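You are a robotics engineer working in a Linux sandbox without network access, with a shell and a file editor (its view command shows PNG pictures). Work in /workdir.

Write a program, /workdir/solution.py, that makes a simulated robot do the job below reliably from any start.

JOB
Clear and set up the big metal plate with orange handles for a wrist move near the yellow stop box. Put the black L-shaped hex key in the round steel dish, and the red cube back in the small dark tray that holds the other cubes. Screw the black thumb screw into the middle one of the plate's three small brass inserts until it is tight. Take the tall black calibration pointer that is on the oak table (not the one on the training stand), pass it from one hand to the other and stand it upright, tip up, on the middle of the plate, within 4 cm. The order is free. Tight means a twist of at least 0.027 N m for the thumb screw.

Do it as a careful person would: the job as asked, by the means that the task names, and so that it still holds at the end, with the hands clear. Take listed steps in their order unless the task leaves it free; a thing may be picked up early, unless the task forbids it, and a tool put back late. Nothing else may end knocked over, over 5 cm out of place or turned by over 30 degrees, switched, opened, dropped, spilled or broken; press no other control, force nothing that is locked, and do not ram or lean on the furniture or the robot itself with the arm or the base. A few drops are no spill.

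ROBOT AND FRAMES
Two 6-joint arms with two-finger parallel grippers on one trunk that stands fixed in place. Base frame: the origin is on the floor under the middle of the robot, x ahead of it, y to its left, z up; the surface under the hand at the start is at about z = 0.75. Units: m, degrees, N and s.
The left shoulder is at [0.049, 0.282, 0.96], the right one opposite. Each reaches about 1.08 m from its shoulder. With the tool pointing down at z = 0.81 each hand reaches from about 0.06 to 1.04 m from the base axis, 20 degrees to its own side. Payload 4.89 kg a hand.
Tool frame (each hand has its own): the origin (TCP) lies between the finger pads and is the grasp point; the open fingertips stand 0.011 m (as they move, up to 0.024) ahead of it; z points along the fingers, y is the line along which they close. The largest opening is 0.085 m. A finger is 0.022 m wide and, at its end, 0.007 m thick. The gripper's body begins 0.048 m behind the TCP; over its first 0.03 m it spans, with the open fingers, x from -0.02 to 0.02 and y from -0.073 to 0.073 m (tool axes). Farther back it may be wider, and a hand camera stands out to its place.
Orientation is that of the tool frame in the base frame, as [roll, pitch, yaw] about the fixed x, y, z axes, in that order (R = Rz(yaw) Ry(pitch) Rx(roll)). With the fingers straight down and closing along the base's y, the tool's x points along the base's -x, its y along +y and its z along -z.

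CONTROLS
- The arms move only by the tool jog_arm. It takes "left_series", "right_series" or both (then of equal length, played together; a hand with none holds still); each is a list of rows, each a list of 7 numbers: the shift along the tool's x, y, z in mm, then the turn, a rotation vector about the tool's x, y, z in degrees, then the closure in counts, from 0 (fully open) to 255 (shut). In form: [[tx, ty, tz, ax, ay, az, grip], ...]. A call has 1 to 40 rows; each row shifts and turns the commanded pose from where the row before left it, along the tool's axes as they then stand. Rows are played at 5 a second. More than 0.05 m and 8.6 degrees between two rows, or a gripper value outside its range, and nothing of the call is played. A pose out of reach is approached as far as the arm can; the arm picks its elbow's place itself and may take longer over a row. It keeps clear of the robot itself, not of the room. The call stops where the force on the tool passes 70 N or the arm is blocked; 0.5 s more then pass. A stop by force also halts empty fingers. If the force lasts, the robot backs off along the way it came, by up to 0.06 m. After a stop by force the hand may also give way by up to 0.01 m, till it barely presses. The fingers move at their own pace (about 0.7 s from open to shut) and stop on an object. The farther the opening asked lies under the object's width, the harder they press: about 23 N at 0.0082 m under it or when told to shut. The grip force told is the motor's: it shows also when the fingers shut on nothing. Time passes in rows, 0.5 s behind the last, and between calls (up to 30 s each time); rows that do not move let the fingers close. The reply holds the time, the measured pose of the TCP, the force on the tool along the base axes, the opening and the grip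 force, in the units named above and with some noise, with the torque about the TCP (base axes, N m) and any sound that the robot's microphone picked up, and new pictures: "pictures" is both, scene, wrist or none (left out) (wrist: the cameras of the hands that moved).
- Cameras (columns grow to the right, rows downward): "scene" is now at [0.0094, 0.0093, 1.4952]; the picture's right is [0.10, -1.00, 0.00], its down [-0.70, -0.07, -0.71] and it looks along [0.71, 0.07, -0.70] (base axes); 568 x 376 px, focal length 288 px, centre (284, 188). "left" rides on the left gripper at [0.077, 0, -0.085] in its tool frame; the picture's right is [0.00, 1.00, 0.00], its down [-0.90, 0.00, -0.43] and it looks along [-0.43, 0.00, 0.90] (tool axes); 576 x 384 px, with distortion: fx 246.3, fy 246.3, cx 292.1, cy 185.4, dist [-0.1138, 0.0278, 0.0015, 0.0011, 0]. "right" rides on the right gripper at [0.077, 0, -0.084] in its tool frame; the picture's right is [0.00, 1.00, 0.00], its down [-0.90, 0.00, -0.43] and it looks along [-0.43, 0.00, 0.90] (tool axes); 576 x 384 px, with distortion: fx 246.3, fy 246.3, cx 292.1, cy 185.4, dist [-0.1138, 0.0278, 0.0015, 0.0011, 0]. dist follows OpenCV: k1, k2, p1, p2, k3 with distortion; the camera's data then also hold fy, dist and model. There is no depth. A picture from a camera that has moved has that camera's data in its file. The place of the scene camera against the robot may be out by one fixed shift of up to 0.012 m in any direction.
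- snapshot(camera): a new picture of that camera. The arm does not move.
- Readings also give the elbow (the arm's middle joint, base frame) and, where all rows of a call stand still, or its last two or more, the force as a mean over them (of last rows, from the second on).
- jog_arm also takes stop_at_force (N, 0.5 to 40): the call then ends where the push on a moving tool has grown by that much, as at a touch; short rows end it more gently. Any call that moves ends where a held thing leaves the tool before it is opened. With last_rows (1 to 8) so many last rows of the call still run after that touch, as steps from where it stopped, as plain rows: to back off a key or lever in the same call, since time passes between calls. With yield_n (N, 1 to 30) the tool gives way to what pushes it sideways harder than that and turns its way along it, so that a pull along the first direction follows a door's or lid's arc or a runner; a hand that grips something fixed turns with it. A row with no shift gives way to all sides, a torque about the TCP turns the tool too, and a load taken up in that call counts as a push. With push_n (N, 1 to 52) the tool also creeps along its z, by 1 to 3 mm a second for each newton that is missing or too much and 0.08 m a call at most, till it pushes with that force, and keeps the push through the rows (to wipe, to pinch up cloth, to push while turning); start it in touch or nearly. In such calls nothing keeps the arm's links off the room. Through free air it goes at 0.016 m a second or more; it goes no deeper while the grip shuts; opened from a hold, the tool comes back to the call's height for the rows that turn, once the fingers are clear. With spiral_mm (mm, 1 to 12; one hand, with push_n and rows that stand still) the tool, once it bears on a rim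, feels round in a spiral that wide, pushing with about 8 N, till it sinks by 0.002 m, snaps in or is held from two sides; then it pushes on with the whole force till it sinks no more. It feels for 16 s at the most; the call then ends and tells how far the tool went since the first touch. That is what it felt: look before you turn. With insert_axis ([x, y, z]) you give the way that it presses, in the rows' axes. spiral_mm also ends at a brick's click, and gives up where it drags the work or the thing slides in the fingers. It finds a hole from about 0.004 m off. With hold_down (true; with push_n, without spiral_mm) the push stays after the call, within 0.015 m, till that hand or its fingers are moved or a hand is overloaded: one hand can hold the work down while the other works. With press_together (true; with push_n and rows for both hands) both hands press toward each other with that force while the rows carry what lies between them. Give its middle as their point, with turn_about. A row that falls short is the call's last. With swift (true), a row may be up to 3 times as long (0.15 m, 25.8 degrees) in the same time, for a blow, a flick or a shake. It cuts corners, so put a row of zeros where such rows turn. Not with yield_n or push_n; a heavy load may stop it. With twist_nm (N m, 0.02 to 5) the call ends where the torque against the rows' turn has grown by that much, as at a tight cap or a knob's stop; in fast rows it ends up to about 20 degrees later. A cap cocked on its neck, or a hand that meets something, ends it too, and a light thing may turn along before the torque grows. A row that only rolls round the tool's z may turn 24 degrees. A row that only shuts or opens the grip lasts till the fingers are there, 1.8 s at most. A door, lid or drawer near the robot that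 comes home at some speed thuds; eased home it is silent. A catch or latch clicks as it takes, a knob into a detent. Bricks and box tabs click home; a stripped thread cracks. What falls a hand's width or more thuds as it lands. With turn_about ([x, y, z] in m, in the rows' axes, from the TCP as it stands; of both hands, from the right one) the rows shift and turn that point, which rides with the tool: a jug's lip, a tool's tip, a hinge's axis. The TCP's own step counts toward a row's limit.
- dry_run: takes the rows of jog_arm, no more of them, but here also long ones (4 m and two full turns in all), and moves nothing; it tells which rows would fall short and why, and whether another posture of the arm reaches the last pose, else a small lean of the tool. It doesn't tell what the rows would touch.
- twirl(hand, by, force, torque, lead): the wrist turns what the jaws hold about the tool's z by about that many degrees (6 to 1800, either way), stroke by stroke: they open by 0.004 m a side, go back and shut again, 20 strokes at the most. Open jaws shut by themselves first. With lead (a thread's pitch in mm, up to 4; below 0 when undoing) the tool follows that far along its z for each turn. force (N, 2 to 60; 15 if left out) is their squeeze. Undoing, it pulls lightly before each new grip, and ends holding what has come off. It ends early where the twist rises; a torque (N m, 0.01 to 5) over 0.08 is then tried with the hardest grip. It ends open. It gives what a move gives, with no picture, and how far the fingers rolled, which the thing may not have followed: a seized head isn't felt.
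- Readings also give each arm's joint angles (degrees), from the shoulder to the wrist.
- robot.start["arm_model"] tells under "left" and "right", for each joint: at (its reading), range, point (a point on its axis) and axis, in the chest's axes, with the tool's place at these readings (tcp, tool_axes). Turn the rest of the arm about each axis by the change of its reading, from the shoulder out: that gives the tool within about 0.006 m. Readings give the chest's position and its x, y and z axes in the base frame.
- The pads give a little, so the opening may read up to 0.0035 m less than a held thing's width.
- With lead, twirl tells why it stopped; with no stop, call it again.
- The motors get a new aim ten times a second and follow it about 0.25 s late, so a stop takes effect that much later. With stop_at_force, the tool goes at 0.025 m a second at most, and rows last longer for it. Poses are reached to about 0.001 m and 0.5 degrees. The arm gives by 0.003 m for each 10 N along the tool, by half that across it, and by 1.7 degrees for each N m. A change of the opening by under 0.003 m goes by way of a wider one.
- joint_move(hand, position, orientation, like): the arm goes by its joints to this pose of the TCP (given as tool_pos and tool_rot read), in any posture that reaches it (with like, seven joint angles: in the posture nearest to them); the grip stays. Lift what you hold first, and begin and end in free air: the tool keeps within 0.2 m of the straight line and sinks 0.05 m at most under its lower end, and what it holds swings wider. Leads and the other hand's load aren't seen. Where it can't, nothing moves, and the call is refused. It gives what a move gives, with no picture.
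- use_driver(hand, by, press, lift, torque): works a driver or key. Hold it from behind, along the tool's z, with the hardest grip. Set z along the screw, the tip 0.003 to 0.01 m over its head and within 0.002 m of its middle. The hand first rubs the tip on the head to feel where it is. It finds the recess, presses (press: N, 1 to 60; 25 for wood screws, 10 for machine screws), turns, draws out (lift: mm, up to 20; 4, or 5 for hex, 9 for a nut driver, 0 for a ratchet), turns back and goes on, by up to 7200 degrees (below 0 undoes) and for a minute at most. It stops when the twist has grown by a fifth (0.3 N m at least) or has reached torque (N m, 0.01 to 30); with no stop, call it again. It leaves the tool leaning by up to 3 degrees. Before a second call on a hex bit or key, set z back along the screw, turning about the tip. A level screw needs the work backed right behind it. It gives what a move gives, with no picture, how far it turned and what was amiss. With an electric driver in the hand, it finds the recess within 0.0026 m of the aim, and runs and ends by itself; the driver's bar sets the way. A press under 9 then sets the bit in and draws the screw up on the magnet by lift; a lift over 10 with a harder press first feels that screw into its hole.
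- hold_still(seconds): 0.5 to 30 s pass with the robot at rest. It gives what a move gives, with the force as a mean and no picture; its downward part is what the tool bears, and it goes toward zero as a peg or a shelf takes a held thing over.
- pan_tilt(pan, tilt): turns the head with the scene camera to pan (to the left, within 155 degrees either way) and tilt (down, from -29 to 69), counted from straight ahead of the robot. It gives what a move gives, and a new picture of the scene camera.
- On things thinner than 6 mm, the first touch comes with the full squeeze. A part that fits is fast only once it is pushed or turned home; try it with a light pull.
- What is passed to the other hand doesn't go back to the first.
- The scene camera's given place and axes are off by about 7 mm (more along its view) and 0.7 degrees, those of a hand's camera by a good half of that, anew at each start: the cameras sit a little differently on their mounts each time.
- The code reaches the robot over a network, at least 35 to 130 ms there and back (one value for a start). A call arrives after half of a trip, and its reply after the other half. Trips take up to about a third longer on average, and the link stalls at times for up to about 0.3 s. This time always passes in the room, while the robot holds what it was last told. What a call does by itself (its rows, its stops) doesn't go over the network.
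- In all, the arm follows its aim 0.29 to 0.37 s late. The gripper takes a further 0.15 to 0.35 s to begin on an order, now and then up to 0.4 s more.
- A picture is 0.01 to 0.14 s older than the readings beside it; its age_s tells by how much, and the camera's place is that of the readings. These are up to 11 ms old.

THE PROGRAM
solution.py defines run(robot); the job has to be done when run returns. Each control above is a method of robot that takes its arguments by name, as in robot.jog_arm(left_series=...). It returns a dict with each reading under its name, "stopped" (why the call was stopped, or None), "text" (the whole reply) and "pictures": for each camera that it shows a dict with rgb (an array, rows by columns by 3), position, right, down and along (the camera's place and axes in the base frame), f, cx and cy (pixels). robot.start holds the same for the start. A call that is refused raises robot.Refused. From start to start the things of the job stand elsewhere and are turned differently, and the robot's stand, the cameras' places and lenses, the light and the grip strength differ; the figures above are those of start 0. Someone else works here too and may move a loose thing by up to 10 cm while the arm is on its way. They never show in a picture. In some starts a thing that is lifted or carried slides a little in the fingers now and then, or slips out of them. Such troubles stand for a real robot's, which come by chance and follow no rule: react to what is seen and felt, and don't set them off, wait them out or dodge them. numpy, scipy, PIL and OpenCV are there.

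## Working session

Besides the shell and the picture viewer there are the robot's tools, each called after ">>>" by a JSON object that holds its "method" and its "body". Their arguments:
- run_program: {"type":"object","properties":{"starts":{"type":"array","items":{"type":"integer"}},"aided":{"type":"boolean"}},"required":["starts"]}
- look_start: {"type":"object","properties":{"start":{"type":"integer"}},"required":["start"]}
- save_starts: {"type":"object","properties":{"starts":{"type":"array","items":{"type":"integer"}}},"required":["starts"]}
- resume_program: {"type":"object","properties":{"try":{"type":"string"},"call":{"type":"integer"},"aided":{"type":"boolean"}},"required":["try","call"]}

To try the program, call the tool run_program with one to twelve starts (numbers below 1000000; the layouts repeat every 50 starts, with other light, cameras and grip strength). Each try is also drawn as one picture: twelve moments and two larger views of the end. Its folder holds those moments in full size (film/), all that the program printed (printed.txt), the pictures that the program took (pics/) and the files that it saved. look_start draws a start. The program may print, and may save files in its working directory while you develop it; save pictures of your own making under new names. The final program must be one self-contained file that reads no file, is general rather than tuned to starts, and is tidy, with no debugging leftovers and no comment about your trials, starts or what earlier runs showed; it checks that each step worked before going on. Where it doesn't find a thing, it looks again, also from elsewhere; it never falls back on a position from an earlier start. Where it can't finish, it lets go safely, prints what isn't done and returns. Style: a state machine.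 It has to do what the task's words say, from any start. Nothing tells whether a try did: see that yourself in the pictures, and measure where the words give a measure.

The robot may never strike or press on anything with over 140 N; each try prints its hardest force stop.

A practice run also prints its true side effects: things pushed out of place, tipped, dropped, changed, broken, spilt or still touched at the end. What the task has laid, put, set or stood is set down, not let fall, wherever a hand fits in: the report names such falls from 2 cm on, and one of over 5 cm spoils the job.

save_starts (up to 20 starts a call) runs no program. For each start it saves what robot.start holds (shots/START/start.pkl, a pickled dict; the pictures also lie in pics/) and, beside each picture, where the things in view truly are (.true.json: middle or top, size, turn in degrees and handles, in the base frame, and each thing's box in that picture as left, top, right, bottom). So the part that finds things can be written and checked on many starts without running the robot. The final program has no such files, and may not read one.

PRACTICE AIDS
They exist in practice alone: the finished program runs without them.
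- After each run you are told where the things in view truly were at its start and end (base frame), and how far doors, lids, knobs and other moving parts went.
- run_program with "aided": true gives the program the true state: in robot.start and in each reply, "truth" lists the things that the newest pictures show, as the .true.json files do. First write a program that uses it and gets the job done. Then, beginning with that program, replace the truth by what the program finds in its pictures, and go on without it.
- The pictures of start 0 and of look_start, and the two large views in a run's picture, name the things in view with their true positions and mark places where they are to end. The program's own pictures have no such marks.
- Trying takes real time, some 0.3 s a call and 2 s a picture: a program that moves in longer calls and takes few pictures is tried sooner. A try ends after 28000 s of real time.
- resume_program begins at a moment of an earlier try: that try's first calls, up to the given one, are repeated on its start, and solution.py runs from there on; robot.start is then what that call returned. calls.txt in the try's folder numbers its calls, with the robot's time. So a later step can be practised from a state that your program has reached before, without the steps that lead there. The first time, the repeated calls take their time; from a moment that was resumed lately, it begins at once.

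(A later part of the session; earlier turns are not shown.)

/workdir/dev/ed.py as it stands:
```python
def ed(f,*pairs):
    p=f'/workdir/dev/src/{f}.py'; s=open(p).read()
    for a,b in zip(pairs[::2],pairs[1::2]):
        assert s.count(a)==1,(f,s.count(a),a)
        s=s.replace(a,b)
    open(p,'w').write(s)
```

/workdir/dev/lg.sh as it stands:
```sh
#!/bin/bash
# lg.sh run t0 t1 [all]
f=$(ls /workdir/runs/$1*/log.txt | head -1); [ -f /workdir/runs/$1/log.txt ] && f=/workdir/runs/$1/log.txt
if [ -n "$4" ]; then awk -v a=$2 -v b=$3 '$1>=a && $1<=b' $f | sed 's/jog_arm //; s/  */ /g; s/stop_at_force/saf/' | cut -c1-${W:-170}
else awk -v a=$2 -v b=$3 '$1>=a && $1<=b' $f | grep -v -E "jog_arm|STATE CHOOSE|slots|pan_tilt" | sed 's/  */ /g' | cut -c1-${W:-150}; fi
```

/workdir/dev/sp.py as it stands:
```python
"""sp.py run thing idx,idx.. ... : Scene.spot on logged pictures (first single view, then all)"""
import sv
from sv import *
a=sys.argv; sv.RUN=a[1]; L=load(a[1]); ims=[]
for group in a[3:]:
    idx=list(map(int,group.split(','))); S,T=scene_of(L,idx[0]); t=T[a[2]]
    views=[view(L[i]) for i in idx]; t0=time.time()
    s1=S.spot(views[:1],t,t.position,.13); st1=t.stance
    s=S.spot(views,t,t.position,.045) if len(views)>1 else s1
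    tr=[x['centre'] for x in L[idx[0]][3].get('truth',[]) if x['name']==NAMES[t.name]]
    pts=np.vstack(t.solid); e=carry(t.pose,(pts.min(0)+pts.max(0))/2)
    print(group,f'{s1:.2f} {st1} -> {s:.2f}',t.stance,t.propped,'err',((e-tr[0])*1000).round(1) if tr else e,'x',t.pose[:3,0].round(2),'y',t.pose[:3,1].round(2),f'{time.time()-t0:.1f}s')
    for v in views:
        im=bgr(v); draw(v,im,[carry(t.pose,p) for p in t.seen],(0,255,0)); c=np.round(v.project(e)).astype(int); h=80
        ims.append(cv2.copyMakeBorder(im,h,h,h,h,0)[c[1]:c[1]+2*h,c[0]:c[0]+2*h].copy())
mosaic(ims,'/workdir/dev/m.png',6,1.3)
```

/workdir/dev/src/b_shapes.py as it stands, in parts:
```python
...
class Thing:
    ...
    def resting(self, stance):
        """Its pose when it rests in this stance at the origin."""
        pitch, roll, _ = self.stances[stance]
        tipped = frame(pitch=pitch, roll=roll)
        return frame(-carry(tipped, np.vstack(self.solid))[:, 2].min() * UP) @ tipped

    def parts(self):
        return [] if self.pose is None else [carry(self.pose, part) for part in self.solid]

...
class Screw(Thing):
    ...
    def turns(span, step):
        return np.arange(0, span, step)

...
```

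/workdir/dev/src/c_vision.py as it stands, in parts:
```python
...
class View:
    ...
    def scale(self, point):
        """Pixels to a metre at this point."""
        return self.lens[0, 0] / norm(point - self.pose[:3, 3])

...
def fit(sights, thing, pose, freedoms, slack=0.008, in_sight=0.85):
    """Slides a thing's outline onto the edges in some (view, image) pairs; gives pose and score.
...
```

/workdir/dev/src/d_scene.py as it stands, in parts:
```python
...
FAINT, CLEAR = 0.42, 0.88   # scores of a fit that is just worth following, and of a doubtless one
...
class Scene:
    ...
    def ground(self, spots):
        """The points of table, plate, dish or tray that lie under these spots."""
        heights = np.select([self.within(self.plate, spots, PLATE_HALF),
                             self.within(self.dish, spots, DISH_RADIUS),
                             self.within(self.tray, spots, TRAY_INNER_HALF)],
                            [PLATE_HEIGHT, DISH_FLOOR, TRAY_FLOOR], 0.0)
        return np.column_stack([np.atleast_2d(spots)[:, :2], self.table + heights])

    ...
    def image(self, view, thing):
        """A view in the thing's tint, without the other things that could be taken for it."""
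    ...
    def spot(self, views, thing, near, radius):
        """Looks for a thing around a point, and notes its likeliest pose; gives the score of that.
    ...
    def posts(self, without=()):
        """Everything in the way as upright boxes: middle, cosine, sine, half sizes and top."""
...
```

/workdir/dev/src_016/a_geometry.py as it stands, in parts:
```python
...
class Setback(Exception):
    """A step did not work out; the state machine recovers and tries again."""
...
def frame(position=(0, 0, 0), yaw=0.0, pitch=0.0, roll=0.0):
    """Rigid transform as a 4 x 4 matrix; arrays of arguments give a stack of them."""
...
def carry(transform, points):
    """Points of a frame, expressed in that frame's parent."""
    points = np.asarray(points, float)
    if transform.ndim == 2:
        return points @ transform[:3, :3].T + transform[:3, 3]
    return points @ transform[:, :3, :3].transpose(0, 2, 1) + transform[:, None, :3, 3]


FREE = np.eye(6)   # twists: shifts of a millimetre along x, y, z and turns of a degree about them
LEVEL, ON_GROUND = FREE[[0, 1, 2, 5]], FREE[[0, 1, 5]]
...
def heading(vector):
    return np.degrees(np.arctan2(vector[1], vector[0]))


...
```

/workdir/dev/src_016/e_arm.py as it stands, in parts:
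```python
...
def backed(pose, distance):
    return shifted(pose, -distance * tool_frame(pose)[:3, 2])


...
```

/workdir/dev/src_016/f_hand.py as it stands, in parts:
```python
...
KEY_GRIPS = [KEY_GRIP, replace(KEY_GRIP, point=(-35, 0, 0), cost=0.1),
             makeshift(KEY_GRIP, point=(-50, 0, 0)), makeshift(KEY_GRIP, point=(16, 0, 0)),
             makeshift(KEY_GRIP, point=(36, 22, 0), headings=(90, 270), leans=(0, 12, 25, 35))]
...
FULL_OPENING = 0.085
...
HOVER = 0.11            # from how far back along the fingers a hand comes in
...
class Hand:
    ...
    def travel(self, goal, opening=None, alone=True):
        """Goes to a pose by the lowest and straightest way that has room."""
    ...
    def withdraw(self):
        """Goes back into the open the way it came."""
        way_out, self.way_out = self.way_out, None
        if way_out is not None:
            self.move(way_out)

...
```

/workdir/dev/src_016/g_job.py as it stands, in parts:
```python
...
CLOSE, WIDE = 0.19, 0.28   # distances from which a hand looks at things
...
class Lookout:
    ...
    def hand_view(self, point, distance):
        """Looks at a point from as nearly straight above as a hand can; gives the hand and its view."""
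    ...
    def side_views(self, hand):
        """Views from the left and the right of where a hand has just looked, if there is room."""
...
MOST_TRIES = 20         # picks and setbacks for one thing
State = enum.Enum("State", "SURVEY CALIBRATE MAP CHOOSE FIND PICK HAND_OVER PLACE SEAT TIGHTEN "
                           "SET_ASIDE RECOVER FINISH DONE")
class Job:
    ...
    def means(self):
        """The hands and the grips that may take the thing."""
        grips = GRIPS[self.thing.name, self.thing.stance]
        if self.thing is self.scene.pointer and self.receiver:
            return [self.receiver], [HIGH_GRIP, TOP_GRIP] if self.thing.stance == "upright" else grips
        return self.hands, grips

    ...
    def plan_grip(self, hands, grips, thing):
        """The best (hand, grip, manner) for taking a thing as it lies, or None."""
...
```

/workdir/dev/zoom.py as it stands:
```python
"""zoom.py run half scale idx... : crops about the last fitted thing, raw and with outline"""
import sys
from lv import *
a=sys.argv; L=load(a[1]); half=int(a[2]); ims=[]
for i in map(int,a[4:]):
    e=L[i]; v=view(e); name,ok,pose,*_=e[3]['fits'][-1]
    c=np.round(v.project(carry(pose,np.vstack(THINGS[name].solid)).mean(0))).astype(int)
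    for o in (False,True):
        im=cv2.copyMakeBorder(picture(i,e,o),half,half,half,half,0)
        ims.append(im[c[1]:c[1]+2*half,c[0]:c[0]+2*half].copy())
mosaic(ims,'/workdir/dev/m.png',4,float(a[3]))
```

View /workdir/dev/m1.png

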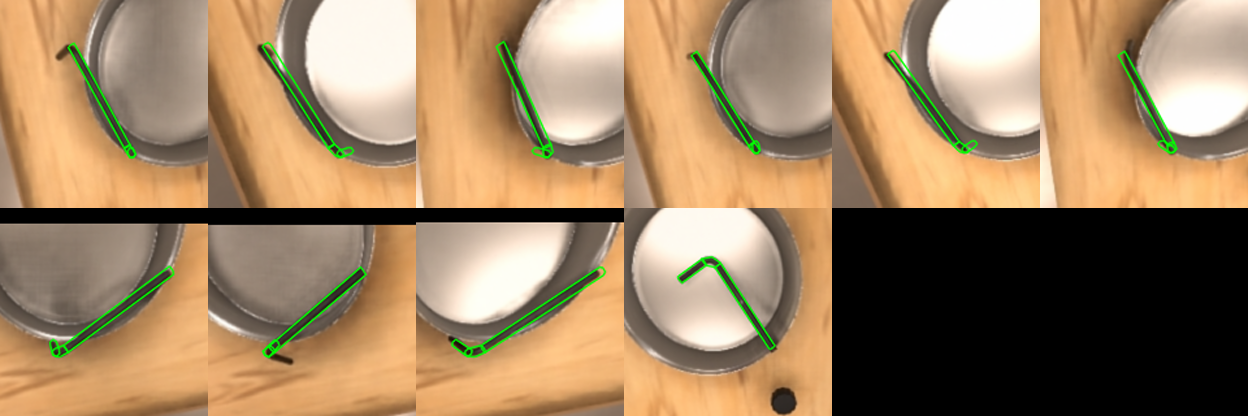

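```bash
cd /workdir/dev; python3 - <<'EOF'
from ed import ed
ed('b_shapes','''        self.ambiguous = False      # it looks much the same in all its stances
''','''        self.ambiguous = False      # it looks much the same in all its stances
        self.lookalikes = []        # turns of it, in its own frame, that change little of its outline
''','''    key.middle = np.array([-0.01, 0.0165, 0])
''','''    key.middle = np.array([-0.01, 0.0165, 0])
    key.lookalikes = [frame((x, 0, 0), yaw, 0, roll)
                      for x, yaw in ((0, 0), (-0.017, 180)) for roll in turns(360, 30)]
''')
ed('d_scene','''        fits.sort(key=lambda found: -found[0])
        if fits and fits[0][0] < CLEAR and thing.loose is not None and views[0].scale(near) > 700:
            for (_, guess, stance, _), share in itertools.product(fits[:4 * len(views)], (0, 0.07, 0.14)):
                nearer = frame(share * (views[0].pose - guess)[:3, 3]) @ guess
                pose, score = fit(sights, thing, nearer, thing.loose, 0.012)
                if self.is_propped(thing, stance, pose):
                    fits.append((score - 0.08, pose, stance, True))
        score, *best = max(fits, key=lambda found: found[0], default=[0])
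        if score > FAINT:
            thing.pose, thing.stance, thing.propped = best
        return score

    def is_propped(self, thing, stance, pose):
        """Whether a pose is clearly higher than the stance's own, by as much as things near allow."""
        own = np.vstack(thing.solid)
        points = carry(pose, own)
        rises = points[:, 2] - carry(thing.resting(stance), own)[:, 2] - self.ground(points)[:, 2].min()
        return 0.008 < np.abs(rises).max() < 0.09 and -0.008 < points[:, 2].min() - self.table < 0.08
''','''        fits.sort(key=lambda found: -found[0])
        if fits and fits[0][0] < CLEAR and thing.loose is not None and views[0].scale(near) > 700:
            nearer = [frame(share * (views[0].pose - guess)[:3, 3]) @ guess
                      for _, guess, _, _ in fits[:4 * len(views)] for share in (0, 0.07, 0.14)]
            fits += self.propped_fits(sights, thing, nearer)
            if len(views) > 1:
                likeliest = max(fits, key=lambda found: found[0])[1]
                fits += self.propped_fits(sights, thing, [likeliest @ turn for turn in thing.lookalikes])
        score, *best = max(fits, key=lambda found: found[0], default=[0])
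        if score > FAINT:
            thing.pose, thing.stance, thing.propped = best
        return score

    def propped_fits(self, sights, thing, guesses):
        """Fits in which a thing is clearly off the ground, by as much as things near it allow."""
        own = np.vstack(thing.solid)
        for guess in guesses:
            pose, score = fit(sights, thing, guess, thing.loose, 0.012)
            stance = max(thing.stances, key=lambda name: thing.resting(name)[2, :3] @ pose[2, :3])
            points = carry(pose, own)
            rises = points[:, 2] - carry(thing.resting(stance), own)[:, 2] - self.ground(points)[:, 2].min()
            if 0.008 < np.abs(rises).max() < 0.09 and -0.008 < points[:, 2].min() - self.table < 0.08:
                yield score - 0.08 / len(sights), pose, stance, True
''')
EOF
python3 sp.py 016_start50 "hex key" 33,34,35 37,38,39 41,42,43 27 ; cp m.png m1.png; python3 sp.py 016_start52 "hex key" 29,30,31 39,40 50,51,52; cp m.png m2.png;  python3 sp.py 016_start53 "hex key" 27,28,29 43,44,45 76,77 80,81; cd ..; grep -h "spot[23] hex key" runs/016_start5[0-5]/log.txt | awk '{s=$0; sub(/.*err \[/,"",s); split(s,a," "); e=a[1]*a[1]+a[2]*a[2]; if (e>2500) print $6}' | sort | uniq -c | tail -5
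```

```text
33,34,35 0.52 upright -> 0.65 hooked True err [ 0.6  0.2 -3.7] x [ 0.39 -0.92  0.02] y [ 0.26  0.09 -0.96] 4.6s
37,38,39 0.51 upright -> 0.63 hooked False err [-5.6  2.7 -6.9] x [-0.39  0.9   0.17] y [-0.07  0.16 -0.98] 4.3s
41,42,43 0.57 flipped -> 0.75 hooked True err [-1.4  0.   3.6] x [ 0.4  -0.92 -0.  ] y [-0.19 -0.08 -0.98] 4.8s
27 0.91 upright -> 0.91 upright False err [  0.4   3.5 -15.8] x [ 0.5  -0.86  0.  ] y [0.86 0.5  0.  ] 0.8s
29,30,31 0.58 upright -> 0.88 hooked True err [-0.5  0.1  1.6] x [-0.01 -0.94  0.35] y [ 0.34 -0.34 -0.88] 5.3s
39,40 0.59 upright -> 0.88 hooked True err [-0.5  0.4  0.4] x [-0.02 -0.93  0.37] y [ 0.33 -0.35 -0.87] 2.9s
50,51,52 0.61 flipped -> 0.91 hooked True err [-1.   0.6  0.7] x [-0.01 -0.93  0.36] y [ 0.32 -0.35 -0.88] 5.2s
27,28,29 0.65 upright -> 0.89 hooked True err [-0.  -0.7  2.2] x [ 0.38 -0.78  0.5 ] y [ 0.59 -0.21 -0.78] 3.8s
43,44,45 0.63 upright -> 0.90 hooked True err [-0.  -0.2  1.3] x [ 0.38 -0.78  0.5 ] y [ 0.54 -0.25 -0.8 ] 3.7s
76,77 0.48 upright -> 0.46 upright False err [ 651.2 -169.2   20.3] x [ 1. -0.  0.] y [0. 1. 0.] 1.1s
80,81 0.49 upright -> 0.47 upright False err [ 650.9 -169.1   20.3] x [ 1. -0.  0.] y [0. 1. 0.] 1.2s
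      2 0.44
      2 0.45
      1 0.46
      2 0.47
      1 0.48
```

View /workdir/dev/m1.png

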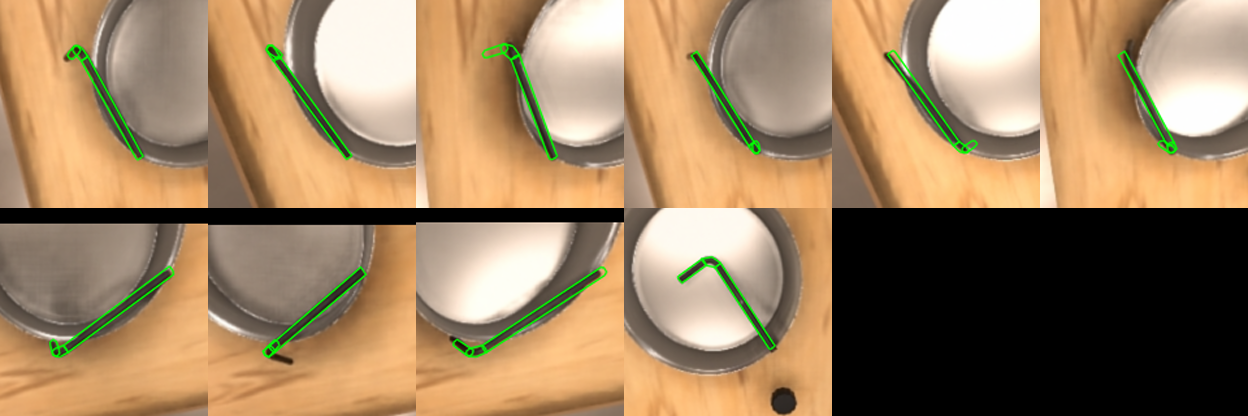

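```bash
cd /workdir/dev; python3 - <<'EOF'
from ed import ed
ed('b_shapes','''        self.lookalikes = []        # turns of it, in its own frame, that change little of its outline
''','','''    key.lookalikes = [frame((x, 0, 0), yaw, 0, roll)
                      for x, yaw in ((0, 0), (-0.017, 180)) for roll in turns(360, 30)]
''','','''turns(360, 5))}, sure=0.72, loose=FREE)''','''turns(360, 5))}, loose=FREE)''')
ed('d_scene','''            if len(views) > 1:
                likeliest = max(fits, key=lambda found: found[0])[1]
                fits += self.propped_fits(sights, thing, [likeliest @ turn for turn in thing.lookalikes])
''','')
EOF
cd ..; grep "spot[23] hex key" runs/016_start50/log.txt | awk '{s=$0; sub(/.*err \[/,"",s); split(s,a," "); e=a[1]*a[1]+a[2]*a[2]; if (e<2500) print}' | sed 's/  */ /g' | awk 'NR%4==0' | cut -c1-140 | tail -12; grep -n "SETBACK" runs/016_start52/log.txt | head -5; dev/lg.sh 016_start53 0 99999 | grep -n -A28 "STATE FIND red cube" | head -90
```

```text
 1072.1 spot3 hex key OK 0.53 at [ 0.548 -0.0445 0.7733] yaw -224 flipped PROPPED err [-14. -4.5 4.3] pic#193 cpu 0.9
 1243.5 spot3 hex key OK 0.49 at [ 0.5468 -0.0455 0.7788] yaw -230 flipped PROPPED err [-15.2 -5.5 9.8] pic#226 cpu 1.0
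 1417.5 spot3 hex key OK 0.51 at [ 0.5478 -0.0441 0.7724] yaw -222 flipped PROPPED err [-14.2 -4.1 3.4] pic#260 cpu 1.0
 1571.1 spot3 hex key OK 0.59 at [ 0.5452 -0.0419 0.7662] yaw -233 flipped err [-16.8 -1.9 -2.8] pic#288 cpu 1.1
 1753.5 spot3 hex key OK 0.57 at [ 0.5445 -0.0414 0.7662] yaw -233 flipped err [-17.5 -1.4 -2.8] pic#324 cpu 1.3
 1961.1 spot3 hex key OK 0.54 at [ 0.5449 -0.0405 0.7884] yaw -246 flipped PROPPED err [-17.1 -0.5 19.4] pic#364 cpu 1.4
 2136.3 spot3 hex key OK 0.53 at [ 0.5471 -0.0415 0.7705] yaw -220 flipped PROPPED err [-14.9 -1.5 1.5] pic#398 cpu 1.3
 2319.9 spot3 hex key OK 0.53 at [ 0.5481 -0.0442 0.772 ] yaw -222 flipped PROPPED err [-13.9 -4.2 3. ] pic#433 cpu 1.5
 2515.9 spot3 hex key OK 0.54 at [ 0.5479 -0.0481 0.7814] yaw -232 flipped PROPPED err [-14.1 -8.1 12.4] pic#470 cpu 1.2
 2694.0 spot3 hex key OK 0.53 at [ 0.5483 -0.0481 0.7798] yaw -231 flipped PROPPED err [-13.7 -8.1 10.8] pic#503 cpu 1.4
 2960.8 spot3 hex key OK 0.54 at [ 0.5445 -0.0397 0.7872] yaw -246 flipped PROPPED err [-17.5 0.3 18.2] pic#550 cpu 1.5
 3137.7 spot3 hex key OK 0.52 at [ 0.5477 -0.0448 0.7745] yaw -224 flipped PROPPED err [-14.3 -4.8 5.5] pic#583 cpu 1.3
103:  170.3 SETBACK place the hex key slipped out of the right hand
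219:  343.3 SETBACK find no room to look
225:  348.2 SETBACK find no room to look
231:  352.1 SETBACK find no room to look
237:  355.8 SETBACK find no room to look
154: 712.7 STATE FIND red cube
155- 718.6 spot tray OK 0.99 at [0.5624 0.2355 0.7578] yaw -180 upright err [ 0.4 0.5 -0.2] pic#145 cpu 0.2
156- 722.8 spot red cube OK 0.86 at [0.85 0.0407 0.7968] yaw 90 upright err [ 0. 0.7 -0.2] pic#146 cpu 0.1
157- 728.7 spot3 red cube OK 0.80 at [0.8502 0.0403 0.7968] yaw 1 upright err [ 0.2 0.3 -0.2] pic#146 cpu 0.2
158- 728.7 STATE PICK red cube
159- 740.8 track red cube OK 0.91 at [0.8506 0.0398 0.7968] yaw 0 upright err [ 0.6 -0.2 -0.2] pic#149 cpu 0.0
160- 744.4 track red cube NO 0.00 at [0.8506 0.0398 0.7968] yaw 0 upright err [-69.4 48.8 -0.2] pic#150 cpu 0.0
161- 744.4 SETBACK pick the red cube is no longer where it was
162- 744.4 STATE RECOVER red cube
163: 746.0 STATE FIND red cube
164- 750.1 spot tray OK 0.99 at [0.5616 0.2354 0.7578] yaw 0 upright err [-0.4 0.4 -0.2] pic#151 cpu 0.1
165- 756.2 spot red cube OK 0.63 at [ 0.9218 -0.0098 0.7968] yaw -269 upright err [ 1.8 -0.8 -0.2] pic#152 cpu 0.1
166- 759.3 spot red cube OK 0.72 at [ 0.9202 -0.0087 0.7968] yaw 0 upright err [ 0.2 0.3 -0.2] pic#153 cpu 0.1
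167- 762.3 spot2 red cube OK 0.79 at [ 0.9212 -0.0089 0.7968] yaw -1 upright err [ 1.2 0.1 -0.2] pic#153 cpu 0.2
168- 762.3 STATE PICK red cube
169- 768.0 track red cube OK 0.90 at [ 0.9209 -0.0089 0.7968] yaw -1 upright err [ 0.9 0.1 -0.2] pic#155 cpu 0.0
170- 771.7 track red cube OK 0.94 at [ 0.921 -0.0087 0.7968] yaw -1 upright err [ 1. 0.3 -0.2] pic#156 cpu 0.0
171- 776.0 track red cube OK 0.94 at [ 0.9215 -0.0089 0.7968] yaw -0 upright err [ 1.5 0.1 -0.2] pic#157 cpu 0.0
172- 783.8 STATE PLACE red cube
173- 783.8 INDUCED DROP red cube [ 0.5188 0.2434 0.8611 -0.2643 24.0001]
174- 797.9 hold_still r 0 {'seconds': 2} [ 0.381 -0.5185 1.0999 -0.2 -0. ] w 0.0845 F [-0.4, 0.4, 0.0] 
175- 797.9 SETBACK place the red cube slipped out of the left hand
176- 797.9 STATE RECOVER red cube
177: 797.9 STATE FIND red cube
178- 801.6 spot tray OK 0.99 at [0.5617 0.2353 0.7578] yaw -180 upright err [-0.3 0.3 -0.2] pic#158 cpu 0.1
179- 804.5 spot red cube NO 0.00 at [0.5218 0.2439 0.7648] yaw 0 upright err [181.8 29.9 -0.2] pic#159 cpu 0.0
180- 807.1 spot red cube NO 0.00 true [0.34 0.214 0.765] pic#160 cpu 0.0
181- 811.4 spot red cube OK 0.95 at [0.3408 0.2116 0.7648] yaw 24 upright err [ 0.8 -2.4 -0.2] pic#161 cpu 1.2
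182- 816.3 spot red cube OK 0.96 at [0.3395 0.214 0.7648] yaw 18 upright err [-0.5 0. -0.2] pic#162 cpu 0.0
183- 816.3 STATE PICK red cube
184- 821.1 track red cube OK 0.90 at [0.3401 0.2137 0.7648] yaw 18 upright err [ 0.1 -0.3 -0.2] pic#163 cpu 0.0
185- 827.0 track red cube OK 0.90 at [0.34 0.2136 0.7648] yaw 19 upright err [-0. -0.4 -0.2] pic#164 cpu 0.0
186- 831.3 track red cube OK 0.87 at [0.3403 0.2126 0.7648] yaw 19 upright err [ 0.3 -1.4 -0.2] pic#165 cpu 0.0
187- 840.0 STATE PLACE red cube
188- 840.0 INDUCED DROP red cube [ 0.5543 0.2623 0.8586 -89.6956 -0.1 ]
189- 851.7 hold_still r 0 {'seconds': 2} [ 0.381 -0.5185 1.0999 -0.2 -0. ] w 0.0845 F [-0.3, 0.3, 0.6] 
190- 851.7 SETBACK place the red cube slipped out of the left hand
191- 851.7 STATE RECOVER red cube
192: 851.7 STATE FIND red cube
193- 855.1 spot tray OK 0.98 at [0.5623 0.2354 0.7578] yaw -180 upright err [ 0.3 0.4 -0.2] pic#166 cpu 0.1
194- 858.1 spot red cube OK 0.70 at [0.547 0.2742 0.8056] yaw 26 upright PROPPED err [ 4. 3.2 31.6] pic#167 cpu 0.1
195- 864.5 spot3 red cube OK 0.48 at [0.5466 0.2724 0.7759] yaw 20 upright PROPPED err [3.6 1.4 1.9] pic#167 cpu 0.2
196- 864.5 STATE PICK red cube
197- 864.5 SETBACK pick no room to take the red cube
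198- 864.5 STATE RECOVER red cube
199: 864.5 STATE FIND red cube
200- 868.0 spot tray OK 0.99 at [0.5623 0.2354 0.7578] yaw -180 upright err [ 0.3 0.4 -0.2] pic#170 cpu 0.1
201- 870.8 spot red cube OK 0.73 at [0.5462 0.2762 0.8083] yaw 27 upright PROPPED err [ 3.2 5.2 34.3] pic#171 cpu 0.2
202- 876.8 spot3 red cube OK 0.52 at [0.5471 0.2722 0.7766] yaw 22 upright PROPPED err [4.1 1.2 2.6] pic#171 cpu 0.2
203- 876.8 STATE FIND hex key
204- 885.4 spot dish OK 0.95 at [ 0.4942 -0.2635 0.7498] yaw -1 upright err [ -0.8 -0.5 -21.2] pic#174 cpu 0.0
205- 891.6 spot hex key OK 0.54 at [ 0.279 -0.431 0.7523] yaw -230 flipped err [-176. -261. -11.7] pic#175 cpu 1.4
206- 896.3 spot hex key NO 0.37 at [ 0.279 -0.431 0.7523] yaw -230 flipped err [-176. -261. -11.7] pic#176 cpu 0.6
207- 899.4 spot hex key OK 0.52 at [ 0.4439 -0.204 0.7663] yaw 37 upright err [-11.1 -34. 2.3] pic#177 cpu 0.4
208- 903.2 spot hex key OK 0.71 at [ 0.4637 -0.1629 0.7523] yaw -62 upright err [ 8.7 7.1 -11.7] pic#178 cpu 0.7
209- 910.0 spot3 hex key OK 0.68 at [ 0.4578 -0.1688 0.7668] yaw -98 upright PROPPED err [2.8 1.2 2.8] pic#178 cpu 0.7
210- 913.6 spot hex key OK 0.62 at [ 0.4798 -0.1699 0.7523] yaw -52 upright err [ 24.8 0.1 -11.7] pic#181 cpu 0.6
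211- 917.2 spot hex key OK 0.77 at [ 0.4318 -0.1707 0.7523] yaw -244 upright err [-23.2 -0.7 -11.7] pic#182 cpu 0.5
212- 920.6 spot hex key OK 0.70 at [ 0.4392 -0.1771 0.7523] yaw -239 flipped err [-15.8 -7.1 -11.7] pic#183 cpu 0.5
213- 927.3 spot3 hex key OK 0.60 at [ 0.4592 -0.1662 0.7691] yaw -86 upright PROPPED err [4.2 3.8 5.1] pic#183 cpu 0.6
214- 931.6 spot hex key OK 0.42 at [0.2327 0.0747 0.7523] yaw -270 upright err [-222.3 244.7 -11.7] pic#186 cpu 0.7
215- 935.3 spot hex key NO 0.33 at [0.2327 0.0747 0.7523] yaw -270 upright err [-222.3 244.7 -11.7] pic#187 cpu 0.5
216- 943.7 spot hex key OK 0.42 at [0.2324 0.2895 0.7523] yaw 90 upright err [-222.6 459.5 -11.7] pic#188 cpu 0.5
217- 947.1 spot hex key NO 0.30 at [0.2324 0.2895 0.7523] yaw 90 upright err [-222.6 459.5 -11.7] pic#189 cpu 0.4
218- 951.2 spot hex key NO 0.31 true [ 0.455 -0.17 0.764] pic#190 cpu 0.3
219- 954.9 spot hex key NO 0.16 true [ 0.455 -0.17 0.764] pic#191 cpu 0.3
220- 958.9 spot hex key NO 0.33 true [ 0.455 -0.17 0.764] pic#192 cpu 0.6
221- 968.0 spot hex key NO 0.39 true [ 0.455 -0.17 0.764] pic#193 cpu 0.8
222- 975.6 spot hex key NO 0.35 true [ 0.455 -0.17 0.764] pic#194 cpu 0.2
223- 979.2 spot hex key NO 0.28 true [ 0.455 -0.17 0.764] pic#195 cpu 0.5
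224- 983.1 spot hex key NO 0.22 true [ 0.455 -0.17 0.764] pic#196 cpu 0.4
225- 992.8 spot hex key NO 0.00 true [ 0.455 -0.17 0.764] pic#197 cpu 0.1
226- 998.7 spot hex key NO 0.00 true [ 0.455 -0.17 0.764] pic#198 cpu 0.2
227- 1002.7 spot hex key NO 0.00 true [ 0.455 -0.17 0.764] pic#199 cpu 0.3
--
438: 2015.7 STATE FIND red cube
439- 2021.5 spot tray OK 0.99 at [0.5623 0.2347 0.7578] yaw -180 upright err [ 0.3 -0.3 -0.2] pic#390 cpu 0.1
440- 2024.4 spot red cube OK 0.81 at [0.545 0.2704 0.7678] yaw 25 upright err [ 2. -0.6 -6.2] pic#391 cpu 0.1
441- 2027.3 spot2 red cube OK 0.55 at [0.5442 0.2731 0.7678] yaw 16 upright err [ 1.2 2.1 -6.2] pic#391 cpu 0.2
442- 2027.3 STATE PICK red cube
443- 2027.3 SETBACK pick no room to take the red cube
444- 2027.3 STATE RECOVER red cube
445: 2027.3 STATE FIND red cube
446- 2030.5 spot tray OK 0.99 at [0.5623 0.2352 0.7578] yaw 0 upright err [ 0.3 0.2 -0.2] pic#393 cpu 0.1
447- 2033.3 spot red cube OK 0.79 at [0.5451 0.2706 0.7678] yaw 25 upright err [ 2.1 -0.4 -6.2] pic#394 cpu 0.1
448- 2035.9 spot2 red cube OK 0.65 at [0.5469 0.2717 0.781 ] yaw 23 upright PROPPED err [3.9 0.7 7. ] pic#394 cpu 0.2
449- 2035.9 STATE PICK red cube
450- 2047.4 track red cube OK 0.72 at [0.5429 0.2694 0.781 ] yaw 23 upright PROPPED err [-0.1 -1.6 7. ] pic#396 cpu 0.0
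451- 2052.2 track red cube OK 0.71 at [0.5408 0.2682 0.781 ] yaw 21 upright PROPPED err [-2.2 -2.8 7. ] pic#397 cpu 0.0
452- 2056.5 track red cube OK 0.54 at [0.5395 0.2675 0.781 ] yaw 16 upright PROPPED err [-3.5 -3.5 7. ] pic#398 cpu 0.0
```

```bash
cd /workdir; dev/lg.sh 016_start53 2056 2200 | grep -v "STATE RECOVER" | head -40; grep "slots" runs/016_start53/log.txt | sed -n '1p;8p;9p' | cut -c1-260; cd dev; python3 sp.py 016_start50 "hex key" 193,194,195 226,227,228 288,289,290 364,365,366; cp m.png m1.png; python3 zoom.py 016_start53 80 1.6 167 168 169 391 398 400
```

```text
 2056.5 track red cube OK 0.54 at [0.5395 0.2675 0.781 ] yaw 16 upright PROPPED err [-3.5 -3.5 7. ] pic#398 cpu 0.0
 2066.1 STATE PLACE red cube
 2071.0 track tray OK 0.75 at [0.5618 0.2352 0.7578] yaw 0 upright err [-0.2 0.2 -0.2] pic#399 cpu 0.0
 2078.8 track tray OK 0.69 at [0.5615 0.2349 0.7578] yaw 0 upright err [-0.5 -0.1 -0.2] pic#400 cpu 0.0
 2082.7 lower -> 0.012917914791191754
 2082.7 SETBACK place the red cube came down on something
 2087.8 spot tray OK 0.99 at [0.5616 0.235 0.7578] yaw -180 upright err [-0.4 -0. -0.2] pic#401 cpu 0.1
 2087.8 STATE PLACE red cube
 2092.4 track tray OK 0.95 at [0.5623 0.2345 0.7578] yaw -180 upright err [ 0.3 -0.5 -0.2] pic#402 cpu 0.0
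 2099.2 lower -> 0.022517914791191807
 2099.2 SETBACK place the red cube came down on something
 2104.3 spot tray OK 0.98 at [0.5619 0.2347 0.7578] yaw -180 upright err [-0.1 -0.3 -0.2] pic#403 cpu 0.2
 2104.3 STATE PLACE red cube
 2109.1 track tray OK 0.88 at [0.5615 0.235 0.7578] yaw -180 upright err [-0.5 0. -0.2] pic#404 cpu 0.0
 2113.3 lower -> 0.04321791479119186
 2113.3 SETBACK place the red cube came down on something
 2118.0 spot tray OK 0.98 at [0.562 0.2347 0.7578] yaw 0 upright err [ 0. -0.3 -0.2] pic#405 cpu 0.2
 2118.0 STATE PLACE red cube
 2124.2 track tray OK 0.89 at [0.5623 0.2356 0.7578] yaw 0 upright err [ 0.3 0.6 -0.2] pic#406 cpu 0.0
 2129.8 lower -> 0.04201791479119177
 2129.8 SETBACK place the red cube came down on something
 2136.1 spot tray OK 0.99 at [0.5615 0.2348 0.7578] yaw 0 upright err [-0.5 -0.2 -0.2] pic#407 cpu 0.1
 2136.1 STATE PLACE red cube
 2140.9 track tray OK 0.86 at [0.5618 0.2347 0.7578] yaw 0 upright err [-0.2 -0.3 -0.2] pic#408 cpu 0.0
 2145.1 lower -> 0.04301791479119188
 2145.1 SETBACK place the red cube came down on something
 2150.1 spot tray OK 0.98 at [0.5621 0.2346 0.7578] yaw -180 upright err [ 0.1 -0.4 -0.2] pic#409 cpu 0.2
 2150.1 STATE PLACE red cube
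 2155.1 track tray OK 0.98 at [0.5622 0.235 0.7578] yaw -180 upright err [ 0.2 0. -0.2] pic#410 cpu 0.0
 2158.2 lower -> 0.042417914791191724
 2158.2 SETBACK place the red cube came down on something
 2163.2 spot tray OK 0.98 at [0.5619 0.2347 0.7578] yaw 0 upright err [-0.1 -0.3 -0.2] pic#411 cpu 0.1
 2163.2 STATE PLACE red cube
 2169.5 track tray OK 0.86 at [0.5623 0.2343 0.7578] yaw 0 upright err [ 0.3 -0.7 -0.2] pic#412 cpu 0.0
 2175.2 lower -> 0.022317914791191718
 2175.2 SETBACK place the red cube came down on something
 2180.1 spot tray OK 0.98 at [0.5623 0.2347 0.7578] yaw -180 upright err [ 0.3 -0.3 -0.2] pic#413 cpu 0.2
 2180.1 STATE PLACE red cube
 2185.7 track tray OK 0.86 at [0.5617 0.2351 0.7578] yaw -180 upright err [-0.3 0.1 -0.2] pic#414 cpu 0.0
 2192.5 track tray OK 0.79 at [0.5614 0.2355 0.7578] yaw -180 upright err [-0.6 0.5 -0.2] pic#415 cpu 0.0
  718.6   slots [(1.25, [-0.019, -0.038]), (0.54, [-0.019, 0.0]), (0.12, [-0.019, 0.038]), (0.13, [0.019, -0.038]), (1.52, [0.019, 0.0]), (0.76, [0.019, 0.038])]
 2087.8   slots [(1.22, [-0.019, -0.038]), (0.56, [-0.019, 0.0]), (0.13, [-0.019, 0.038]), (0.13, [0.019, -0.038]), (1.49, [0.019, 0.0]), (0.72, [0.019, 0.038])]
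 2104.3   slots [(1.22, [-0.019, -0.038]), (0.56, [-0.019, 0.0]), (0.13, [-0.019, 0.038]), (0.13, [0.019, -0.038]), (1.49, [0.019, 0.0]), (0.72, [0.019, 0.038])]
193,194,195 0.64 flipped -> 0.88 hooked True err [ 0.  1. -3.] x [ 0.54 -0.76  0.36] y [ 0.28 -0.25 -0.93] 3.5s
226,227,228 0.56 flipped -> 0.82 hooked True err [-0.4  0.3 -1.6] x [ 0.54 -0.76  0.36] y [ 0.25 -0.26 -0.93] 4.2s
288,289,290 0.60 flipped -> 0.91 hooked True err [ 0.3  0.4 -3.1] x [ 0.56 -0.78  0.27] y [ 0.22 -0.18 -0.96] 3.6s
364,365,366 0.62 flipped -> 0.86 hooked True err [-0.4  0.2 -1.4] x [ 0.54 -0.76  0.36] y [ 0.26 -0.25 -0.93] 4.0s
```

View /workdir/dev/m1.png

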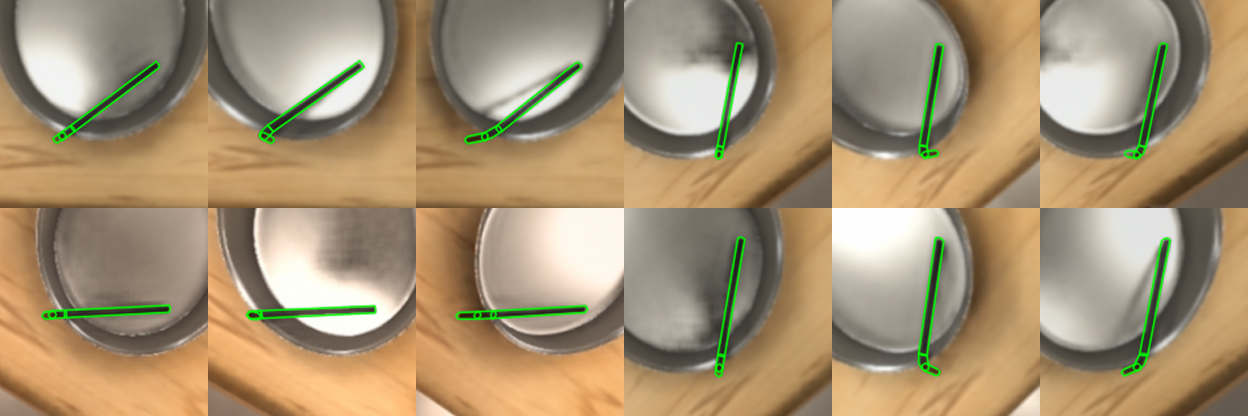

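View /workdir/dev/m.png

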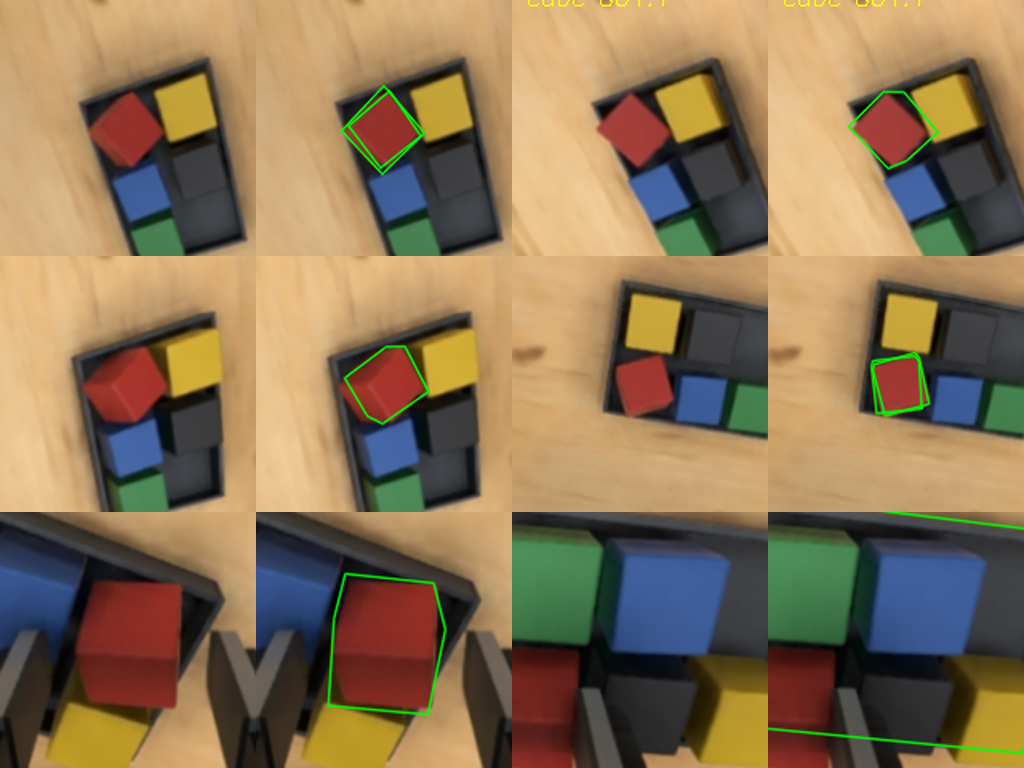

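```bash
cd /workdir/dev; python3 - <<'EOF'
from ed import ed
ed('b_shapes','''    `sure` is the least score of a fit that counts as a sighting. `loose` are the ways in which a
    fit may move it when it has fallen onto something and lies propped up.
    """

    def __init__(self, name, tint, seen, solid=None, stances=None, sure=0.62, loose=None):''','''    `sure` is the least score of a fit that counts as a sighting. A `loose` thing may have fallen
    onto something and lie propped up.
    """

    def __init__(self, name, tint, seen, solid=None, stances=None, sure=0.62, loose=False):''',
'''turns(360, 5))}, loose=FREE)
    key''','''turns(360, 5))}, loose=True)
    key''','loose=LEVEL','loose=True','loose=FREE','loose=True')
ed('a_geometry','LEVEL, ON_GROUND = FREE[[0, 1, 2, 5]], FREE[[0, 1, 5]]','ON_GROUND = FREE[[0, 1, 5]]')
ed('d_scene','thing.loose is not None and','thing.loose and','guess, thing.loose, 0.012','guess, FREE, 0.012')
ed('f_hand','''        yaw = heading(thing.pose[:, 1]) - 90 + turn''','''        yaw = thing.yaw + turn''',
'''    ("red cube", "upright")''','''    ("hex key", "hooked"): [replace(grip, becomes="hooked") for grip in KEY_GRIPS[:-1]],
    ("red cube", "upright")''')
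ed('g_job','''    def hand_view(self, point, distance):
        """Looks at a point from as nearly straight above as a hand can; gives the hand and its view."""
''','''    def hand_view(self, point, distance):
        """Looks at a point from as nearly straight above as a hand can.

        Gives the hand and a list with its view, which is empty if there is no room to look.
        """
''','''        if best is None:
            raise Setback("no room to look")
        hand, pose = best
        hand.travel(pose, None if hand.held else FULL_OPENING)
        return hand, hand.view()
''','''        if best is None:
            return None, []
        hand, pose = best
        hand.travel(pose, None if hand.held else FULL_OPENING)
        return hand, [hand.view()]
''','''scene.spot([self.hand_view(last, WIDE)[1]], thing''','''scene.spot(self.hand_view(last, WIDE)[1], thing''',
'''                try:
                    _, view = self.hand_view(spot, WIDE - 0.04)
                except Setback:
                    continue
                if scene.spot([view], thing, spot, 0.22) > FAINT:
''','''                if scene.spot(self.hand_view(spot, WIDE - 0.04)[1], thing, spot, 0.22) > FAINT:
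''','''                hand, view = self.hand_view(np.vstack(thing.parts()).mean(axis=0), CLOSE)
                score = self.scene.spot([view], thing, before, 0.13)
''','''                hand, views = self.hand_view(np.vstack(thing.parts()).mean(axis=0), CLOSE)
                score = self.scene.spot(views, thing, before, 0.13)
''','''score < CLEAR and thing.loose is not None''','''thing.loose and score < CLEAR''',
'''self.scene.spot([view] + self.side_views(hand), thing, thing.position, 0.03)
                if score > thing.sure:
                    return view
''','''self.scene.spot(views + self.side_views(hand), thing, thing.position, 0.04)
                if score > thing.sure:
                    return views[0]
''',
'''        elif thing in self.set_down or self.tries[thing] >= MOST_TRIES - 2:
''','''        elif (thing in self.set_down or self.tries[thing] >= MOST_TRIES - 2
              or self.plan_grip(*self.means(), thing) is None):
''',
'''            self.taken_slots.append(scene.ground(thing.position)[0])
            raise Setback(f"the {thing.name} came down on something")
''','''            self.taken_slots.append(scene.ground(thing.position)[0])
            hand.withdraw()
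            return State.SET_ASIDE
''',
'''        if not self.hand.held:
            lost = self.thing.pose is None or self.tries[self.thing] > MOST_TRIES
            return State.CHOOSE if lost else State.FIND
''','''        if not self.hand.held:
            if self.thing.pose is None or self.homes.get(self.thing, self.thing).pose is None:
                self.tries[self.thing] += ROUND - 1
                return State.CHOOSE
            return State.CHOOSE if self.tries[self.thing] > MOST_TRIES else State.FIND
''','''MOST_TRIES = 20         # picks and setbacks for one thing
''','''ROUND, MOST_TRIES = 7, 21   # picks and setbacks for one thing: at a stretch, and in all
''','self.tries[thing] // 7','self.tries[thing] // ROUND',
'''        posts, floor = self.scene.posts([self.thing]), self.scene.ground(thing.position)[0, 2]
''','''        posts, ground = self.scene.posts([self.thing]), self.scene.ground(thing.position)[0, 2]
''','''            poses = [backed(pose, distance) for distance in (0, 0.025, 0.06, HOVER)]
''','''            poses = [backed(pose, distance) for distance in (0, 0.025, 0.06, HOVER)]
            floor = carry(thing.pose, np.divide(grip.point, 1000))[2] if grip.on_ground else ground
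''','''        if self.hand.grip.interim:
''','''        if self.hand.grip.interim or self.thing is self.scene.cube and self.thing.propped:
''')
ed('d_scene','''        sights = [(view, self.image(view, thing)) for view in views]
''','''        if not views:
            return 0.0
        sights = [(view, self.image(view, thing)) for view in views]
''')
EOF
grep -n "LEVEL" src/*.py; python3 sp.py 016_start53 "red cube" 167,168,169 171,172,173 391,392 394,395 146,147,148 153,154; cp m.png m1.png;  grep -h "spot[23] red cube" ../runs/016_start5[0145]/log.txt ../runs/014*/log.txt | sed 's/  */ /g' | cut -c1-130 | awk '!s[$7$8$9]++' | head -30
```

```text
167,168,169 0.76 upright -> 0.85 upright True err [0.8 1.  2.6] x [ 0.84  0.4  -0.37] y [-0.39  0.91  0.12] 0.9s
171,172,173 0.80 upright -> 0.86 upright True err [0.7 0.9 3. ] x [ 0.84  0.41 -0.36] y [-0.38  0.91  0.15] 0.4s
391,392 0.81 upright -> 0.65 upright True err [2.6 1.6 4.6] x [0.95 0.3  0.06] y [-0.31  0.92  0.26] 0.4s
394,395 0.79 upright -> 0.79 upright True err [3.2 1.  5. ] x [0.92 0.38 0.04] y [-0.38  0.92  0.09] 0.4s
146,147,148 0.90 upright -> 0.80 upright False err [ 0.2  0.3 -0.2] x [1.   0.01 0.  ] y [-0.01  1.    0.  ] 0.5s
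153,154 0.90 upright -> 0.79 upright False err [ 1.2  0.1 -0.2] x [0.02 1.   0.  ] y [-1.    0.02  0.  ] 0.3s
 848.2 spot3 red cube OK 0.78 at [0.5896 0.2557 0.7955] yaw 83 upright PROPPED err [-0.4 -0.3 -2.5] pic#151 cpu 0.2
 900.3 spot3 red cube OK 0.77 at [0.4771 0.2801 0.7647] yaw 12 upright err [ 0.1 0.1 -0.3] pic#159 cpu 0.2
 960.7 spot3 red cube OK 0.75 at [0.5468 0.275 0.7677] yaw -270 upright err [ 0.8 -1. -0.3] pic#168 cpu 0.2
 108.9 spot3 red cube OK 0.83 at [0.8501 0.0396 0.7966] yaw -0 upright err [ 0.1 -0.4 -0.4] pic#19 cpu 0.2
 294.9 spot3 red cube OK 0.77 at [0.8504 0.0401 0.7966] yaw 0 upright err [ 0.4 0.1 -0.4] pic#44 cpu 0.3
 347.8 spot3 red cube OK 0.79 at [0.5447 0.2399 0.7983] yaw -1 upright PROPPED err [ 0.7 -0.1 0.3] pic#51 cpu 0.2
 391.8 spot3 red cube OK 0.70 at [0.5833 0.2055 0.7676] yaw 2 upright err [ 0.3 0.5 -0.4] pic#58 cpu 0.4
 404.5 spot3 red cube OK 0.73 at [0.5834 0.2055 0.7676] yaw -269 upright err [ 0.4 0.5 -0.4] pic#62 cpu 0.2
 425.6 spot2 red cube OK 0.74 at [0.583 0.2048 0.7676] yaw -269 upright err [-0. -0.2 -0.4] pic#70 cpu 0.2
 434.5 spot2 red cube OK 0.75 at [0.5833 0.2047 0.7676] yaw -269 upright err [ 0.3 -0.3 -0.4] pic#73 cpu 0.1
 472.6 spot3 red cube OK 0.73 at [0.5829 0.2056 0.7676] yaw 2 upright err [-0.1 0.6 -0.4] pic#83 cpu 0.2
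 492.8 spot3 red cube OK 0.74 at [0.583 0.206 0.7676] yaw 3 upright err [-0. 1. -0.4] pic#89 cpu 0.2
 362.3 spot3 red cube OK 0.53 at [0.531 0.1466 0.768 ] yaw 33 upright err [ 3. -2.4 -6. ] pic#51 cpu 0.2
 374.7 spot3 red cube OK 0.54 at [0.5272 0.1499 0.7779] yaw 31 upright PROPPED err [-0.8 0.9 3.9] pic#55 cpu 0.2
 386.8 spot3 red cube OK 0.53 at [0.5301 0.1459 0.768 ] yaw 28 upright err [ 2.1 -3.1 -6. ] pic#59 cpu 0.3
 396.1 spot2 red cube OK 0.58 at [0.5276 0.15 0.7773] yaw 35 upright PROPPED err [-0.4 1. 3.3] pic#63 cpu 0.1
 497.6 spot3 red cube OK 0.64 at [0.5267 0.1455 0.768 ] yaw -1 upright err [ 0.7 -0.5 -0. ] pic#77 cpu 0.2
 519.2 spot2 red cube OK 0.79 at [0.5269 0.1449 0.768 ] yaw -0 upright err [ 0.9 -1.1 -0. ] pic#83 cpu 0.1
 114.0 spot3 red cube OK 0.71 at [0.9002 0.0897 0.7966] yaw -269 upright err [ 0.2 -0.3 -0.4] pic#19 cpu 0.3
 298.1 spot3 red cube OK 0.71 at [0.9 0.0896 0.7966] yaw 2 upright err [ 0. -0.4 -0.4] pic#47 cpu 0.3
 354.7 spot3 red cube OK 0.72 at [0.6093 0.2764 0.7973] yaw -1 upright PROPPED err [ 0.3 0.4 -0.7] pic#54 cpu 0.3
 453.3 spot3 red cube OK 0.72 at [0.5937 0.3253 0.7676] yaw 88 upright err [ 0.7 -0.7 -0.4] pic#69 cpu 0.2
 476.1 spot3 red cube OK 0.72 at [0.5938 0.3252 0.7676] yaw 89 upright err [ 0.8 -0.8 -0.4] pic#75 cpu 0.2
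 107.9 spot2 red cube OK 0.84 at [0.85 0.0899 0.7972] yaw 0 upright err [-0. -0.1 0.2] pic#19 cpu 0.2
 234.9 spot2 red cube OK 0.83 at [0.8501 0.0899 0.7972] yaw 1 upright err [ 0.1 -0.1 0.2] pic#38 cpu 0.2
 614.6 spot3 red cube OK 0.76 at [0.541 0.3221 0.7682] yaw 1 upright err [-0. 0.1 0.2] pic#81 cpu 0.3
 139.7 spot2 red cube OK 0.85 at [0.8498 0.0895 0.7967] yaw 0 upright err [-0.2 -0.5 -0.3] pic#26 cpu 0.2
 226.5 spot2 red cube OK 0.76 at [0.8498 0.0903 0.7967] yaw -270 upright err [-0.2 0.3 -0.3] pic#39 cpu 0.2
 257.7 spot2 red cube OK 0.74 at [0.9155 0.0399 0.7967] yaw 89 upright err [-0.5 -0.1 -0.3] pic#45 cpu 0.2
 309.7 spot3 red cube OK 0.81 at [0.5479 0.3181 0.7677] yaw -1 upright err [ 0.9 0.1 -0.3] pic#53 cpu 0.3
```

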